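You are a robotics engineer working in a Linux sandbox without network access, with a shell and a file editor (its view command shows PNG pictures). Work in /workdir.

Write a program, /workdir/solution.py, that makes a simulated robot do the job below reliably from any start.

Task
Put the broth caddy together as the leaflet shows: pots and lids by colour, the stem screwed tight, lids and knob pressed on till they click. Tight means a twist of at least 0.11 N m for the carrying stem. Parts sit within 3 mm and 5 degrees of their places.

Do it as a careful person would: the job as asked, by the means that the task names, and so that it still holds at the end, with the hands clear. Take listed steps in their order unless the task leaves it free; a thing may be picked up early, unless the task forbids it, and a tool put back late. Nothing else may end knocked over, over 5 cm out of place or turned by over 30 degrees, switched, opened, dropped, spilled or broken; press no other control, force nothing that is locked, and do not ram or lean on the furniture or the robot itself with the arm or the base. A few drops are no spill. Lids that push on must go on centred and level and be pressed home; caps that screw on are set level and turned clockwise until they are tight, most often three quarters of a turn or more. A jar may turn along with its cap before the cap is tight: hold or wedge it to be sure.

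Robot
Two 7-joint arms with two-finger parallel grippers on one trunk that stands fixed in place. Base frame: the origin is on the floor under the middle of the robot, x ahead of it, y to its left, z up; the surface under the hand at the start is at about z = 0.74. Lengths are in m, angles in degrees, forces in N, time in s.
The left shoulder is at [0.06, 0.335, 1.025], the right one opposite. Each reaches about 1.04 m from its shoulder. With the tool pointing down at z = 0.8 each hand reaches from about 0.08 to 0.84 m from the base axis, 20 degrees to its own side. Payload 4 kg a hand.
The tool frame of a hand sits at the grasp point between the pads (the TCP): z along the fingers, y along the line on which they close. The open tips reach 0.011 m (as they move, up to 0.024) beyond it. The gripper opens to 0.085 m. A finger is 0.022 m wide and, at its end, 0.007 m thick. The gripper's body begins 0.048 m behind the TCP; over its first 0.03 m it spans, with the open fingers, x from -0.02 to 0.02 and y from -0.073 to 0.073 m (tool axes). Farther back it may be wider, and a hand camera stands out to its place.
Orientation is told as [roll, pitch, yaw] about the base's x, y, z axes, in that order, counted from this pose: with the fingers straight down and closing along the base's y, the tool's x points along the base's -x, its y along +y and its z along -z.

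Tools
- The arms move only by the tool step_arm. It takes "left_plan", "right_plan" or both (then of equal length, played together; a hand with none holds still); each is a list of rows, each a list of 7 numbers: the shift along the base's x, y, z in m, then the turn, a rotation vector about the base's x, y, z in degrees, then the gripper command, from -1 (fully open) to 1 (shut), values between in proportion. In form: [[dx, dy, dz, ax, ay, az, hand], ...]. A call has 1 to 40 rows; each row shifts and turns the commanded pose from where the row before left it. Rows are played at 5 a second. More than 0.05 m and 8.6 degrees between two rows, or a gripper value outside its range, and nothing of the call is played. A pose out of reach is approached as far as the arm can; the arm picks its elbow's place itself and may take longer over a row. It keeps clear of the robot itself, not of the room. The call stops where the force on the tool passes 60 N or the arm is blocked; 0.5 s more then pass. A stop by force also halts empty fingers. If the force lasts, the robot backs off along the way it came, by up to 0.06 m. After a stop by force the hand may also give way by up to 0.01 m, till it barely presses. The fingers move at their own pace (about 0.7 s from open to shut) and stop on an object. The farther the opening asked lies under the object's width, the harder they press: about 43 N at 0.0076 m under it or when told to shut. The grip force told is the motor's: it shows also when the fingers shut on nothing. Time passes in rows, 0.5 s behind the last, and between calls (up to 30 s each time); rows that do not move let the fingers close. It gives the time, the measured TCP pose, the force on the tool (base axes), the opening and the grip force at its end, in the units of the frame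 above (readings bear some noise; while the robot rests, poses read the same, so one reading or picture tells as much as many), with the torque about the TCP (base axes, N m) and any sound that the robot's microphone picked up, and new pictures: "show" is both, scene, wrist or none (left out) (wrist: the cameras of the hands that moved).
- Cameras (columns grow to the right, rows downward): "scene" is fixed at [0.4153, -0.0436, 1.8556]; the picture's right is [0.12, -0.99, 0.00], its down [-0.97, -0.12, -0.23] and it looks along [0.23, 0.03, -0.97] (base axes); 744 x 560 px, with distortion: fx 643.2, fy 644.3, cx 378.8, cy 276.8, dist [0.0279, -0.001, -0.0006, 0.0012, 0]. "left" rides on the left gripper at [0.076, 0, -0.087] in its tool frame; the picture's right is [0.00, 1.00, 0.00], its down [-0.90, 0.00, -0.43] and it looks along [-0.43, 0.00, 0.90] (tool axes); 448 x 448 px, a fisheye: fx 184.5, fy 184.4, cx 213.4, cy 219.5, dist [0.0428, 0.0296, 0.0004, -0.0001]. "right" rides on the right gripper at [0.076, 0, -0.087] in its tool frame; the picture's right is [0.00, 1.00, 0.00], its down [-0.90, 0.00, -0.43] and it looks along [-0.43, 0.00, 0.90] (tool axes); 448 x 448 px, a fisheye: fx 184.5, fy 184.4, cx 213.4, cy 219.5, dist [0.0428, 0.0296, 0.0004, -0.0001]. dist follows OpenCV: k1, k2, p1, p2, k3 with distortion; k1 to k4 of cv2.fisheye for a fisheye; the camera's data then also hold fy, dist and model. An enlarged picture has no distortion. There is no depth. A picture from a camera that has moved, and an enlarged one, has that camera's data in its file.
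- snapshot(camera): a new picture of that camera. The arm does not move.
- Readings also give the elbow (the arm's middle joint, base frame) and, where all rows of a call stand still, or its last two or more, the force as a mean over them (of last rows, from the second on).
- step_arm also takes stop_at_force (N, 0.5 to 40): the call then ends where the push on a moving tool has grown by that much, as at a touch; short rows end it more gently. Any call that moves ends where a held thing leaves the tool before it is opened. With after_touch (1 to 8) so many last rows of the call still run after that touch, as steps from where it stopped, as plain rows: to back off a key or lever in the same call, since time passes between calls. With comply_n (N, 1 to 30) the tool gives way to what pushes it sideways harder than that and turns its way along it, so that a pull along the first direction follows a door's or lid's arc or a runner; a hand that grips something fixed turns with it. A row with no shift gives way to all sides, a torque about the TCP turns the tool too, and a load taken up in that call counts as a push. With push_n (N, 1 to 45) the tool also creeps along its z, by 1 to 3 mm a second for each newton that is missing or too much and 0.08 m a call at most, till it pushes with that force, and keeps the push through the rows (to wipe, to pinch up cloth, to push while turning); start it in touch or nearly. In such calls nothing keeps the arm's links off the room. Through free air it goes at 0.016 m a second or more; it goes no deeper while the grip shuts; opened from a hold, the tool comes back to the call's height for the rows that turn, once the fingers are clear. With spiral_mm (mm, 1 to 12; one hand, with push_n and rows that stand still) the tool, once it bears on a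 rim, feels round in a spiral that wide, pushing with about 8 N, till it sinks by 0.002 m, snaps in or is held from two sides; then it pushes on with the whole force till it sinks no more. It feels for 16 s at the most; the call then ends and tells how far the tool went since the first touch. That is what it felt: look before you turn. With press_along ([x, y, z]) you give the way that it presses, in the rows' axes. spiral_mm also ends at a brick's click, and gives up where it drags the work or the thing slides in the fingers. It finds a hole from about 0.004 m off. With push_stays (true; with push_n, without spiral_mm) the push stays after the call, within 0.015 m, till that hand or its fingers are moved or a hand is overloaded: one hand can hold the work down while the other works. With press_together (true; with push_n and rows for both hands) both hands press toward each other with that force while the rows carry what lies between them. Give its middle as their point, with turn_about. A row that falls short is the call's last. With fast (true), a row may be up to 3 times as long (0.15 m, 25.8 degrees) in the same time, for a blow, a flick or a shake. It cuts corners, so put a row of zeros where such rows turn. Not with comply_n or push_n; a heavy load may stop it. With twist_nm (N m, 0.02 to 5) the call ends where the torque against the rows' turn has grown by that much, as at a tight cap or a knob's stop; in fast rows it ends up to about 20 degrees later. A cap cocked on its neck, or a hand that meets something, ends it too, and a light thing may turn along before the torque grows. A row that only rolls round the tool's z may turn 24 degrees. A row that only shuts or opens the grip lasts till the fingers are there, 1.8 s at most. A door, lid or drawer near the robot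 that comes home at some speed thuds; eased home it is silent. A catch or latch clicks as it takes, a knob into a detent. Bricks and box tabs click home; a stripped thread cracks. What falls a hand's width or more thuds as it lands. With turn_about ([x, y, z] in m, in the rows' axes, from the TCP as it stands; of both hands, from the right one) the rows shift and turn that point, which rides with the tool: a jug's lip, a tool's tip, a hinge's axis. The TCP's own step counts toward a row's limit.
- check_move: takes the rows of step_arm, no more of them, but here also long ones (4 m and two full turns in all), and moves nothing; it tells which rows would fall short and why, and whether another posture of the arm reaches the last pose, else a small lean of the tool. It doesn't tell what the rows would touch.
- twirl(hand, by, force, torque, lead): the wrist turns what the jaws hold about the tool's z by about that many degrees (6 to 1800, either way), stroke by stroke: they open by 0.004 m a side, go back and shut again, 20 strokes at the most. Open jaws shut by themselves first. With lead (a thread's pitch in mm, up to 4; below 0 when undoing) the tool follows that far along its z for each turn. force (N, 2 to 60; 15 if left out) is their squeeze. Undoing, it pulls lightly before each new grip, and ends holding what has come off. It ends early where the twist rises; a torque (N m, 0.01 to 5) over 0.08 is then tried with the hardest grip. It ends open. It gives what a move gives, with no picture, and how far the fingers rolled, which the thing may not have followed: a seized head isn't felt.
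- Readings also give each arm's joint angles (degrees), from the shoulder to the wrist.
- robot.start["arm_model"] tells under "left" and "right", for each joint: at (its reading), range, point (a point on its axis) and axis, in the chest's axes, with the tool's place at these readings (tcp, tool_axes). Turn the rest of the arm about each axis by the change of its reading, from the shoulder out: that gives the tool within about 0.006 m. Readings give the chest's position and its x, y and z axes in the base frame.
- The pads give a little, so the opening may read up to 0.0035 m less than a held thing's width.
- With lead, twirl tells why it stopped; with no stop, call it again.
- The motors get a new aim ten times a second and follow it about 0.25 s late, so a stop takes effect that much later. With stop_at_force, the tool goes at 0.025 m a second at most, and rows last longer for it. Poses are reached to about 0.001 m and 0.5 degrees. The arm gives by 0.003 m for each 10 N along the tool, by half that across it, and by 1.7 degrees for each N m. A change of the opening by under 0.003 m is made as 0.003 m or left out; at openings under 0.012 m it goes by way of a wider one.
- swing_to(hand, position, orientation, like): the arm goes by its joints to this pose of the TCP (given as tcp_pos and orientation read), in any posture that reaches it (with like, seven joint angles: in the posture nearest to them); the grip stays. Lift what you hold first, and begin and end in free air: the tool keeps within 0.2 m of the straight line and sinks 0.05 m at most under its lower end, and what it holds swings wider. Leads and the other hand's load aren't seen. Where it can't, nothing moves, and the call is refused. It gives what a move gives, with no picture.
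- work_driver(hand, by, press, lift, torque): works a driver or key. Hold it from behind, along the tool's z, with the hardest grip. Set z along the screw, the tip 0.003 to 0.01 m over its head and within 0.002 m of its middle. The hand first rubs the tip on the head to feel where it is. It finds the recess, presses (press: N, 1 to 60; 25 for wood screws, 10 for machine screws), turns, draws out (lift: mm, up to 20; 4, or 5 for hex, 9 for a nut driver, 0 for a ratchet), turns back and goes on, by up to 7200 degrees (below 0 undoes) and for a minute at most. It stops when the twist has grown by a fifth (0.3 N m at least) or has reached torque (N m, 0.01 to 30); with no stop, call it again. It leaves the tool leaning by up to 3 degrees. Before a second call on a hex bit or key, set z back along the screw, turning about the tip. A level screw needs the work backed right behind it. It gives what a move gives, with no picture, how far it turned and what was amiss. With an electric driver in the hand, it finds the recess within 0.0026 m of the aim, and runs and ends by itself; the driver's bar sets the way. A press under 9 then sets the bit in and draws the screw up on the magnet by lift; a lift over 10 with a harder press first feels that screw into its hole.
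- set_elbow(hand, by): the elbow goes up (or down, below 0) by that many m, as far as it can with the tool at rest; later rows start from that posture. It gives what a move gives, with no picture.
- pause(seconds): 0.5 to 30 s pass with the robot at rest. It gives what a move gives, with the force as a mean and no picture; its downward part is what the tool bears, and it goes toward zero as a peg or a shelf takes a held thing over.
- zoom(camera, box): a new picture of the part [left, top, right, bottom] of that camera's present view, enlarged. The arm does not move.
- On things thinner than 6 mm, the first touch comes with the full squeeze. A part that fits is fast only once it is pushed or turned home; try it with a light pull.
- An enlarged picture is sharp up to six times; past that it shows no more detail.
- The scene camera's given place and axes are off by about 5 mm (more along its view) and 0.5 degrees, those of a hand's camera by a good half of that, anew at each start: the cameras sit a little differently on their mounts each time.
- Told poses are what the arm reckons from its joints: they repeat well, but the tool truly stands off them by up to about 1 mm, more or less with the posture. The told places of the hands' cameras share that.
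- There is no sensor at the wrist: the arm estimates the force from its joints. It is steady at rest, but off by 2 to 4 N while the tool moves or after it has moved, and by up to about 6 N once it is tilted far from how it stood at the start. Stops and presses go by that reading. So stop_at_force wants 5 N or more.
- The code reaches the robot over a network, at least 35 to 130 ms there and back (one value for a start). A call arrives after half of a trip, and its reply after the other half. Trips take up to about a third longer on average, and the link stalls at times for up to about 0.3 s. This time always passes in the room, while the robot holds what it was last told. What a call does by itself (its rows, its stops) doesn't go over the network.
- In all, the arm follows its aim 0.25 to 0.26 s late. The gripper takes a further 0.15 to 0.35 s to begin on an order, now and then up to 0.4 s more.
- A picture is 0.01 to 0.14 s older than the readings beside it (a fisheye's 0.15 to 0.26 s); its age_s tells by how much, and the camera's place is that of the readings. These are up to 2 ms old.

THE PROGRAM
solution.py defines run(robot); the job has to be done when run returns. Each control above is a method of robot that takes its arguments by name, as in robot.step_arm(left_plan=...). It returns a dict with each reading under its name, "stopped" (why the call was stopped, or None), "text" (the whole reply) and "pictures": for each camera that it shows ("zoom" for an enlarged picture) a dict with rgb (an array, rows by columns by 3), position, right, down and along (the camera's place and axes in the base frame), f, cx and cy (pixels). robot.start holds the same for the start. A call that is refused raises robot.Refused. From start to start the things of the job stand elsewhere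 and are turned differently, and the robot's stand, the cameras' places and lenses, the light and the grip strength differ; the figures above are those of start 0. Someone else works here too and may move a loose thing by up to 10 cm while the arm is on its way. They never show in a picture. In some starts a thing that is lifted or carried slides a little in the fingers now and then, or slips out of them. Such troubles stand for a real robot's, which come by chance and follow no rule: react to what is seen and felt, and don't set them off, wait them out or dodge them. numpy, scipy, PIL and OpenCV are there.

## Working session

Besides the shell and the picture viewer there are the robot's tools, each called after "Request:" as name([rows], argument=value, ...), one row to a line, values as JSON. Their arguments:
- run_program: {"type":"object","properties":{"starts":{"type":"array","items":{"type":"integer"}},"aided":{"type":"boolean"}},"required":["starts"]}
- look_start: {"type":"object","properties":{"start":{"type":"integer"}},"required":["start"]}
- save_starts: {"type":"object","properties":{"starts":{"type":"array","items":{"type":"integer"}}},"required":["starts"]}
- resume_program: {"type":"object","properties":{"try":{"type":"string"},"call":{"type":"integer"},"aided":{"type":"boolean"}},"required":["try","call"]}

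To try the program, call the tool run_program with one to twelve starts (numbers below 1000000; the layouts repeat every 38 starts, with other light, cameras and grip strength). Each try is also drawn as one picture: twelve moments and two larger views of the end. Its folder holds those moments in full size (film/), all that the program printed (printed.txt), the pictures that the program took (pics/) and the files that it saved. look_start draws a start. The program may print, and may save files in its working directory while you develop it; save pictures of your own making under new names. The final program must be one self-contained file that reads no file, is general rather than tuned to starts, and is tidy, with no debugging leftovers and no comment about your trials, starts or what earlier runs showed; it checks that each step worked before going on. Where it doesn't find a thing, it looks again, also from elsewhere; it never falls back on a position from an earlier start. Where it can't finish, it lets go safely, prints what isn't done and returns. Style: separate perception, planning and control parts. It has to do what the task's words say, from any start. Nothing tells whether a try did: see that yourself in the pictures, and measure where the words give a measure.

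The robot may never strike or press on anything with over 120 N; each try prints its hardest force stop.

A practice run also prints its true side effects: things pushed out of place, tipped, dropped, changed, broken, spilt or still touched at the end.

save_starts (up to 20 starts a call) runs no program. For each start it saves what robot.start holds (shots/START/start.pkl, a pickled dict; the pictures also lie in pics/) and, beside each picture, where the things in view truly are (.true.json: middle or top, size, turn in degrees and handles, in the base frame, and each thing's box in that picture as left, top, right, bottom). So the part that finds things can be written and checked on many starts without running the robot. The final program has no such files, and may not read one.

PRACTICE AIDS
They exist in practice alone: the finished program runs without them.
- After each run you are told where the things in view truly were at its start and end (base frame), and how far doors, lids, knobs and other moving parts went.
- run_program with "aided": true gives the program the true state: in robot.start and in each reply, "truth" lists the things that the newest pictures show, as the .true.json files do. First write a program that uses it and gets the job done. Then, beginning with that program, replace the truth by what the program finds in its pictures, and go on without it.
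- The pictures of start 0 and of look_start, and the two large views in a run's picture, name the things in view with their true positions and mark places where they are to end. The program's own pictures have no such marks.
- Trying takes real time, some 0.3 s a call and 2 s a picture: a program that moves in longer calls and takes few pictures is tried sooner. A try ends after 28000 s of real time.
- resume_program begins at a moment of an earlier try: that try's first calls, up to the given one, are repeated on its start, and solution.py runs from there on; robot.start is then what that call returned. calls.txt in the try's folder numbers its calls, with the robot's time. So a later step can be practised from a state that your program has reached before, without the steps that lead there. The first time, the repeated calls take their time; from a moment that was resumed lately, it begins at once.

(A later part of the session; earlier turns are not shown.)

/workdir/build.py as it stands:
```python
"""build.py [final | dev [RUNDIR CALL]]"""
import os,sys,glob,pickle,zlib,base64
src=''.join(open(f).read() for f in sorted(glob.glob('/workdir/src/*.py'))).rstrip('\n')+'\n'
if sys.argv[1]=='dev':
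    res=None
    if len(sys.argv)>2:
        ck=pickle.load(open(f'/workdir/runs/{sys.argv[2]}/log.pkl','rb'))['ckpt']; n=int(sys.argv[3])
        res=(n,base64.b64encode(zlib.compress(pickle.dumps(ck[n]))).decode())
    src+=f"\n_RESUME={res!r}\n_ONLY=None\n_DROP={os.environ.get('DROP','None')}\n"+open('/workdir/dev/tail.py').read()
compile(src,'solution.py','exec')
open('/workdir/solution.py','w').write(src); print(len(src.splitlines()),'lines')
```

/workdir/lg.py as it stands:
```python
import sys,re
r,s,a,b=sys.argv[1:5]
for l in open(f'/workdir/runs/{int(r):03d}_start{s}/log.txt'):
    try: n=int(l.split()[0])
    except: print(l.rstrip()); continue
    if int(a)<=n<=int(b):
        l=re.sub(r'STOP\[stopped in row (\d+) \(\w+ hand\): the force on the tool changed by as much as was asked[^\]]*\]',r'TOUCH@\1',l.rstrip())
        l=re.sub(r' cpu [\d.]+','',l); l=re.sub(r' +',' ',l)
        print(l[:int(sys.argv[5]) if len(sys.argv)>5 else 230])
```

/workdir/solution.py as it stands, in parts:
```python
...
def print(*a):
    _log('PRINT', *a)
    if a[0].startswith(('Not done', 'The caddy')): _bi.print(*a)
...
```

```bash
cd /workdir && python lg.py 14 20 0 2000 210 | grep -v "\.step_" | grep -v "lower_in\|let_go\|press_until\|track_caddy\|measure_seat\|> approach" | head -90
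```

```text
 448 0.0 ==== advance green lid
 448 0.0 > find_again ['green lid']
 449 1120.2 > find_parts ['green lid']
 451 1120.2 < track_part green lid None TRUE [0.77, -0.129, 0.755] sup 0.42 vis 1.00
 452 1120.2 < track_part green lid None TRUE [0.77, -0.129, 0.755] sup 0.58 vis 0.27
 453 1120.2 < track_part green lid None TRUE [0.77, -0.129, 0.755] sup 0.34 vis 1.00
 453 1120.2 < find_parts missing ['green lid']
 454 1139.1 > find_parts ['green lid']
 456 1139.1 < track_part green lid None TRUE [0.77, -0.129, 0.755] sup 0.28 vis 1.00
 457 1139.1 < track_part green lid None TRUE [0.77, -0.129, 0.755] sup 0.53 vis 0.98
 458 1139.1 < track_part green lid None TRUE [0.77, -0.129, 0.755] sup 0.34 vis 1.00
 458 1139.1 < find_parts missing ['green lid']
 459 1159.6 > find_parts ['green lid']
 461 1159.6 < track_part green lid None TRUE [0.77, -0.129, 0.755] sup 0.34 vis 1.00
 462 1159.6 < track_part green lid [ 0.7676 -0.1315 0.7569] tilt 139.4@164 ERR [-2.4 -2.5 1.9] truetilt 140 yaw 45.0 sup 0.84 vis 1.00
 462 1159.6 < find_parts missing []
 464 1159.6 < track_part yellow lid [ 0.7457 -0.1906 0.7578] tilt 19.6@89 ERR [-1.3 -1.6 -0.2] truetilt 19 yaw -115.0 sup 0.92 vis 1.00
 464 1159.6 < transfer green lid right held [-0.0042 0. 0.0184] slant 97 pick [ 0.7588 -0.129 0.7734] lean 42 yaw 164 place [0.3759 0.0728 0.7713] lean 42 yaw -65 goal 139 cost 28.2
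 466 1176.3 < track_part green lid [ 0.769 -0.1308 0.755 ] tilt 139.5@164 ERR [-1. -1.8 0. ] truetilt 140 yaw 45.0 sup 0.90 vis 1.00
 466 1176.3 < transfer green lid right held [-0.0039 0. 0.0194] slant 112 pick [ 0.7639 -0.1292 0.7741] lean 27 yaw 164 place [0.3744 0.0763 0.774 ] lean 28 yaw -64 goal 139 cost 29.7
 466 1176.3 > pick_up []
 470 1187.9 > put_down ['right']
 472 1193.7 < measure_load held [-0.0045 -0.001 0.0198] [-0.9234 0.0564 0.3796] -> [0.3675 0.0791 0.813 ] tilt 139.5@-65 ERR [-0.5 -0.9 0. ] truetilt 140 yaw -180.0 sup 0.84 vis 0.95
 478 1201.7 < track_part green lid [0.3681 0.0805 0.7542] tilt 139.3@-65 ERR [-0.9 -0.5 -0.8] truetilt 139 yaw 178.0 sup 0.86 vis 1.00
 478 1201.7 ==== advance green lid
 478 1201.7 < transfer green lid right held [-0.0042 0. 0.0152] slant 82 pick [0.3741 0.0718 0.766 ] lean 57 yaw -62 place [ 0.3654 -0.0674 0.7702] lean 42 yaw -70 goal 40 cost 18.6
 480 1205.9 < track_part green lid [0.3692 0.08 0.7564] tilt 138.8@-65 ERR [ 0.2 -1. 1.4] truetilt 139 yaw 178.0 sup 0.89 vis 1.00
 480 1205.9 < transfer green lid right held [-0.0042 0. 0.0132] slant 82 pick [0.3742 0.0729 0.7672] lean 57 yaw -62 place [ 0.3659 -0.0687 0.7688] lean 42 yaw -70 goal 40 cost 17.6
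 480 1205.9 > pick_up []
 484 1213.7 > put_down ['right']
 486 1218.5 < measure_load held [-0.006 -0.0011 0.015 ] [-0.9922 -0.0069 -0.1242] -> [ 0.3702 -0.082 0.8206] tilt 40.4@-70 ERR [-0.8 0. 0.6] truetilt 41 yaw -130.0 sup 0.83 vis 0.96
 491 1225.5 < track_part green lid [ 0.368 -0.0721 0.7518] tilt 0.2@-15 ERR [-0. -2.1 -0.2] truetilt 0 yaw -122.0 sup 0.93 vis 1.00
 491 1225.5 ==== advance green lid
 491 1225.5 < transfer green lid right held [0.0013 0. 0.029 ] slant 8 pick [ 0.369 -0.0698 0.7807] lean 8 yaw -111 place [ 0.651 -0.0729 0.8366] lean 8 yaw 177 goal None cost 2.5
 493 1230.5 < track_part green lid [ 0.3678 -0.0721 0.7517] tilt 0.0@-56 ERR [-0.2 -2.1 -0.3] truetilt 0 yaw -122.0 sup 0.95 vis 1.00
 493 1230.5 < transfer green lid right held [0.0013 0. 0.029 ] slant 8 pick [ 0.3686 -0.0698 0.7806] lean 7 yaw -110 place [ 0.651 -0.0729 0.8366] lean 8 yaw 177 goal None cost 2.1
 493 1230.5 > pick_up []
 497 1238.1 > put_in []
 502 1243.4 < measure_load held [0.0027 0.002 0.0293] [-0.128 -0.0119 -0.9917] -> [ 0.6489 -0.0751 0.8532] tilt 0.8@83 ERR [-1.1 -1.1 0.2] truetilt 1 yaw 165.0 sup 0.91 vis 0.78
 512 1255.0 < is_home True green lid [ 0.6484 -0.0723 0.8076] tilt 0.1@-12 ERR [-1.6 -1.3 -0.4] truetilt 0 yaw 165.0 seat [ 0.6481 -0.0733 0.8077] sup 0.88 vis 1.00
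 512 1255.0 ==== advance yellow lid
 512 1255.0 < transfer yellow lid right held [-0.0013 0. 0.029 ] slant 8 pick [ 0.7433 -0.1812 0.7852] lean 20 yaw -171 place [ 0.5951 -0.1347 0.8366] lean 8 yaw -113 goal None cost 2.0
 514 1257.4 < track_part yellow lid [ 0.7457 -0.1907 0.7579] tilt 19.4@90 ERR [-1.3 -1.7 -0.1] truetilt 19 yaw -115.0 sup 0.97 vis 1.00
 514 1257.4 < transfer yellow lid right held [-0.0013 0. 0.029 ] slant 8 pick [ 0.7433 -0.1816 0.7853] lean 19 yaw -166 place [ 0.5951 -0.1347 0.8366] lean 8 yaw -113 goal None cost 1.8
 514 1257.4 > pick_up []
 518 1265.9 > put_in []
 523 1271.5 < measure_load held [-0.0031 -0.0004 0.0292] [ 0.1204 0.0464 -0.9916] -> [ 0.5965 -0.1332 0.8534] tilt 2.8@-37 ERR [-0.5 -1.2 -0.6] truetilt 3 yaw -59.0 sup 0.90 vis 0.77
 533 1283.5 < is_home True yellow lid [ 0.5985 -0.1318 0.8073] tilt 0.1@8 ERR [-0.5 -1.8 -0.7] truetilt 0 yaw -49.0 seat [ 0.5978 -0.1317 0.8077] sup 0.93 vis 1.00
 533 1283.5 ==== advance red lid
 533 1283.5 < transfer red lid right held [0.0013 0. 0.029 ] slant 8 pick [ 0.4768 -0.3711 0.7885] lean 7 yaw -140 place [ 0.5278 -0.1009 0.8366] lean 8 yaw 177 goal None cost 2.3
 535 1286.5 < track_part red lid [ 0.4743 -0.3727 0.7591] tilt 0.3@43 ERR [-0.7 -1.7 -0.9] truetilt 0 yaw -129.0 sup 0.94 vis 1.00
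 535 1286.5 < transfer red lid right held [0.0013 0. 0.029 ] slant 8 pick [ 0.4764 -0.3712 0.788 ] lean 8 yaw -145 place [ 0.5278 -0.1009 0.8366] lean 8 yaw 177 goal None cost 1.9
 535 1286.5 > pick_up []
 539 1294.3 > put_in []
 544 1299.2 < measure_load held [0.0015 0.0018 0.0287] [-0.1335 -0.0076 -0.991 ] -> [ 0.5266 -0.1029 0.8539] tilt 0.7@110 ERR [-0.4 -1.9 -0.1] truetilt 1 yaw -167.0 sup 0.91 vis 0.77
 557 1313.2 < is_home True red lid [ 0.5259 -0.1 0.8079] tilt 0.0@-38 ERR [-1.1 -1. -0.1] truetilt 0 yaw -168.0 seat [ 0.5257 -0.1008 0.8077] sup 0.91 vis 1.00
 557 1313.2 ==== advance white lid
 557 1313.2 > find_again ['white lid']
 558 1317.0 > find_parts ['white lid']
 560 1317.0 < track_part white lid [ 0.5177 -0.2544 0.7594] tilt 0.0@66 ERR [-0.3 -1.4 -0.6] truetilt 0 yaw 53.0 sup 0.88 vis 1.00
 560 1317.0 < find_parts missing []
 562 1317.0 < track_part white lid [ 0.5177 -0.2544 0.7596] tilt 0.0@86 ERR [-0.3 -1.4 -0.4] truetilt 0 yaw 53.0 sup 0.88 vis 1.00
 562 1317.0 < transfer white lid right held [0. 0. 0.029] slant 0 pick [ 0.5177 -0.2544 0.7887] lean 0 yaw -95 place [ 0.5327 -0.0223 0.8368] lean 0 yaw -173 goal None cost 1.7
 564 1340.2 < track_part white lid [ 0.5174 -0.2545 0.7593] tilt 0.4@74 ERR [-0.6 -1.5 -0.7] truetilt 0 yaw 53.0 sup 0.88 vis 1.00
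 564 1340.2 < transfer white lid right held [0. 0. 0.029] slant 0 pick [ 0.5174 -0.2543 0.7884] lean 0 yaw -100 place [ 0.5327 -0.0223 0.8368] lean 0 yaw -173 goal None cost 1.7
 564 1340.2 > pick_up []
 568 1350.1 > put_in []
 573 1355.4 < measure_load held [0.0015 0.0016 0.0298] [-0.0011 0.0021 -1. ] -> [ 0.5351 -0.0239 0.8529] tilt 0.3@-119 ERR [-0.9 -1.9 -0.1] truetilt 0 yaw -20.0 sup 0.91 vis 0.78
 583 1366.6 < is_home True white lid [ 0.5325 -0.0218 0.8072] tilt 0.1@37 ERR [-0.5 -1.8 -0.8] truetilt 0 yaw -20.0 seat [ 0.5329 -0.0223 0.8077] sup 0.78 vis 1.00
 583 1366.6 ==== advance blue lid
 583 1366.6 > find_again ['blue lid']
 585 1373.7 > find_parts ['blue lid']
 587 1373.7 < track_part blue lid [ 0.667 -0.1184 0.7766] tilt 0.2@-24 ERR [-2. -0.4 -1.4] truetilt 0 yaw 166.0 sup 0.87 vis 0.88
 587 1373.7 < find_parts missing []
 589 1373.7 < track_part blue lid [ 0.667 -0.1184 0.7767] tilt 0.3@-45 ERR [-2. -0.4 -1.3] truetilt 0 yaw 166.0 sup 0.88 vis 0.87
 589 1373.7 < transfer blue lid right held [0. 0. 0.029] slant 0 pick [ 0.6671 -0.1185 0.8058] lean 0 yaw -80 place [ 0.6097 -0.0047 0.8368] lean 0 yaw -143 goal None cost 1.8
 592 1412.3 < track_part blue lid [ 0.6686 -0.1203 0.7765] tilt 0.1@-35 ERR [-0.4 -2.3 -1.5] truetilt 0 yaw 166.0 sup 0.94 vis 0.82
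 592 1412.3 < transfer blue lid right held [0. 0. 0.029] slant 0 pick [ 0.6686 -0.1203 0.8056] lean 0 yaw -80 place [ 0.6097 -0.0047 0.8368] lean 0 yaw -143 goal None cost 1.3
 592 1412.3 > pick_up []
 596 1427.2 > put_in []
 601 1431.9 < measure_load held [0.0014 0.0006 0.0275] [ 0.0019 0.0059 -1. ] -> [ 0.6111 -0.0052 0.8545] tilt 0.4@-22 ERR [-0.9 -1.2 -0.5] truetilt 0 yaw 102.0 sup 0.93 vis 0.81
 614 1446.5 < is_home True blue lid [ 0.6095 -0.005 0.8078] tilt 0.0@62 ERR [-0.5 -1. -0.2] truetilt 0 yaw 102.0 seat [ 0.61 -0.0051 0.8077] sup 0.95 vis 1.00
 614 1446.5 ==== advance knob
 614 1446.5 < transfer knob right held [-0.0005 0. 0.0169] slant 8 pick [ 0.7676 -0.4112 0.7762] lean 7 yaw -140 place [ 0.5823 -0.0677 0.8748] lean 8 yaw -143 goal None cost 0.8
 616 1450.5 < track_part knob [ 0.7688 -0.4103 0.7608] tilt 0.0@-68 ERR [-0.2 -1.3 0.8] truetilt 0 yaw 73.0 sup 0.92 vis 1.00
 616 1450.5 < transfer knob right held [-0.0005 0. 0.0169] slant 8 pick [ 0.7675 -0.4114 0.7776] lean 8 yaw -140 place [ 0.5823 -0.0677 0.8748] lean 8 yaw -143 goal None cost 0.6
 616 1450.5 > pick_up []
 620 1459.8 > put_in []
 625 1465.9 < measure_load held [0.0002 0.0012 0.018 ] [ 0.1259 -0.0006 -0.992 ] -> [ 0.5858 -0.0661 0.9063] tilt 0.4@176 ERR [-0.2 -1.1 0.3] truetilt 1 yaw 70.0 sup 0.87 vis 0.88
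 637 1479.5 < is_home True knob [ 0.5821 -0.0633 0.8592] tilt 0.0@-1 ERR [ 0.1 -1.3 1.2] truetilt 0 yaw 70.0 seat [ 0.584 -0.066 0.858] sup 0.85 vis 1.00
```

```bash
cd /workdir && awk 'length>108 {print FILENAME":"FNR": "length}' src/*.py; python -m pyflakes --version 2>/dev/null; python -m pycodestyle --version 2>/dev/null; python build.py final; python - <<'E'
import re,ast,collections
s=open('/workdir/solution.py').read(); t=ast.parse(s)
names=[]
for n in ast.walk(t):
    if isinstance(n,(ast.FunctionDef,ast.ClassDef)): names.append(n.name)
for n in t.body:
    if isinstance(n,ast.Assign):
        for x in ast.walk(n.targets[0]):
            if isinstance(x,ast.Name): names.append(x.id)
for n in ast.walk(t):
    if isinstance(n,ast.Attribute) and isinstance(n.ctx,ast.Store): names.append(n.attr)
print([n for n in set(names) if len(re.findall(r'\b'+n+r'\b',s))<2])
E
```

```text
src/20_shapes.py:236: 110
src/35_finders.py:152: 114
src/35_finders.py:223: 115
src/35_finders.py:227: 120
src/35_finders.py:232: 113
src/35_finders.py:244: 118
src/35_finders.py:271: 113
src/40_scene.py:109: 113
src/40_scene.py:149: 109
src/40_scene.py:160: 120
src/40_scene.py:171: 110
src/40_scene.py:198: 112
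src/40_scene.py:221: 121
src/40_scene.py:234: 114
src/50_planning.py:42: 116
src/50_planning.py:76: 109
src/50_planning.py:108: 109
src/50_planning.py:113: 109
src/50_planning.py:135: 113
src/50_planning.py:195: 116
src/50_planning.py:196: 117
src/50_planning.py:214: 112
src/50_planning.py:227: 110
src/50_planning.py:252: 110
src/50_planning.py:254: 112
src/60_control.py:100: 111
src/70_job.py:79: 115
1935 lines
['__matmul__', '__getitem__', '__len__']
```

```bash
cd /workdir && cp -r src src_v014 && awk 'length>100 {c[FILENAME]++} END {for (f in c) print f, c[f]}' src/*.py | sort; awk 'length>100 {print FILENAME":"FNR": "$0}' src/[0-3]0*.py
```

```text
src/20_shapes.py 9
src/30_vision.py 4
src/35_finders.py 17
src/40_scene.py 17
src/50_planning.py 19
src/60_control.py 4
src/70_job.py 3
src/20_shapes.py:54:                                          / np.maximum(1 + np.sum(before * after, axis=1), 0.1)[:, None])
src/20_shapes.py:55:         bevelled = self.hubs[:, None] + self.rounding[:-1, None, None] * np.stack([before, after], axis=1)
src/20_shapes.py:59:         filled = np.zeros((int(self.height / self.CELL) + 1, int(self.radius / self.CELL) + 1), np.uint8)
src/20_shapes.py:191:          + [(0.025, height, (0.011, 0.0075, 0.005, 0.003)) for height in (0.045, 0.070, 0.030, 0.015)],
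src/20_shapes.py:195:          grips=[(0.050, 0.048, (0.016, 0.011, 0.005)), (0.050, 0.030, (0.011, 0.0075, 0.005, 0.003)),
src/20_shapes.py:200:          grips=[(0.021, 0.022, (0.0095, 0.007, 0.0055, 0.004)), (0.052, 0.0075, (0.007, 0.005, 0.003))],
src/20_shapes.py:202:     Kind("knob", KNOB, attitudes=[(0, 1), (20, 6), (51, 12), (90, 12), (180, 1)], flat_tilts=(0, 90, 180),
src/20_shapes.py:204:          grips=[(0.038, 0.016, (0.010, 0.007, 0.005, 0.003)), (0.038, 0.012, (0.007, 0.005, 0.003))],
src/20_shapes.py:236:     near = np.all((points > boxes.min(axis=(0, 1)) - 0.02) & (points < boxes.max(axis=(0, 1)) + 0.02), axis=1)
src/30_vision.py:88:         return 0.001 / np.sqrt(abs(np.linalg.det(self.project(point + steps) - self.project(point))))
src/30_vision.py:153:         left, mid, right, strength = (a[np.arange(len(best)), best] for a in (left, mid, right, strength))
src/30_vision.py:180:             self.support = float(weights @ shows / (0.9 * weights.sum() + 0.1 * edges.weights.sum()))
src/30_vision.py:210:             step = np.linalg.solve(base + rows.T @ (rows * w[:, None]), pull + rows.T @ (w * misses))
```

```bash
cd /workdir && grep -h "\.twirl" runs/01[23]*/log.txt | sed 's/.*w0\.[0-9]* *//' | sed 's/[0-9]\+ degrees/N degrees/g; s/[0-9]\+ strokes/N strokes/g' | sort | uniq -c | sort -rn | head -20; grep -h "\.twirl" runs/012_start6/log.txt
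```

```text
     19 fingers rolled: 720.0 | strokes: 5
      6 STOP[the twist at the wrist rose to the torque asked for] fingers rolled: 2.0 | strokes: 2
      4 STOP[the twist at the wrist rose to the torque asked for] fingers rolled: 684.0 | strokes: 6
      3 fingers rolled: 720.0 | strokes: 6
      2 STOP[the twist at the wrist rose to the torque asked for] fingers rolled: 685.0 | strokes: 6
      2 STOP[the twist at the wrist rose to the torque asked for] fingers rolled: 683.0 | strokes: 6
      1 STOP[the twist at the wrist rose to the torque asked for] fingers rolled: 710.0 | strokes: 7
      1 STOP[the twist at the wrist rose to the torque asked for] fingers rolled: 701.0 | strokes: 7
  86  218.2     .twirl R 0r {'by': 720, 'force': 20, 'torque': 0.2, 'lead': 1.25} -> [ 0.6157 -0.0969  0.8378] [0.0, 0.4, 32.1] F[-0.3, -0.5, -1.3] w0.0377  fingers rolled: 720.0 | strokes: 5
  88  278.1     .twirl R 0r {'by': 720, 'force': 20, 'torque': 0.2, 'lead': 1.25} -> [ 0.6165 -0.0968  0.8397] [0.1, -0.7, 31.5] F[0.1, -1.3, 1.5] w0.0377  fingers rolled: 720.0 | strokes: 5
  90  299.9     .twirl R 0r {'by': 720, 'force': 20, 'torque': 0.2, 'lead': 1.25} -> [ 0.6172 -0.0958  0.8411] [0.4, -0.1, -156.6] F[0.3, 0.0, 1.0] w0.0377 STOP[the twist at the wrist rose to the torque asked for] fingers rolled: 2.0 | strokes: 2
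```

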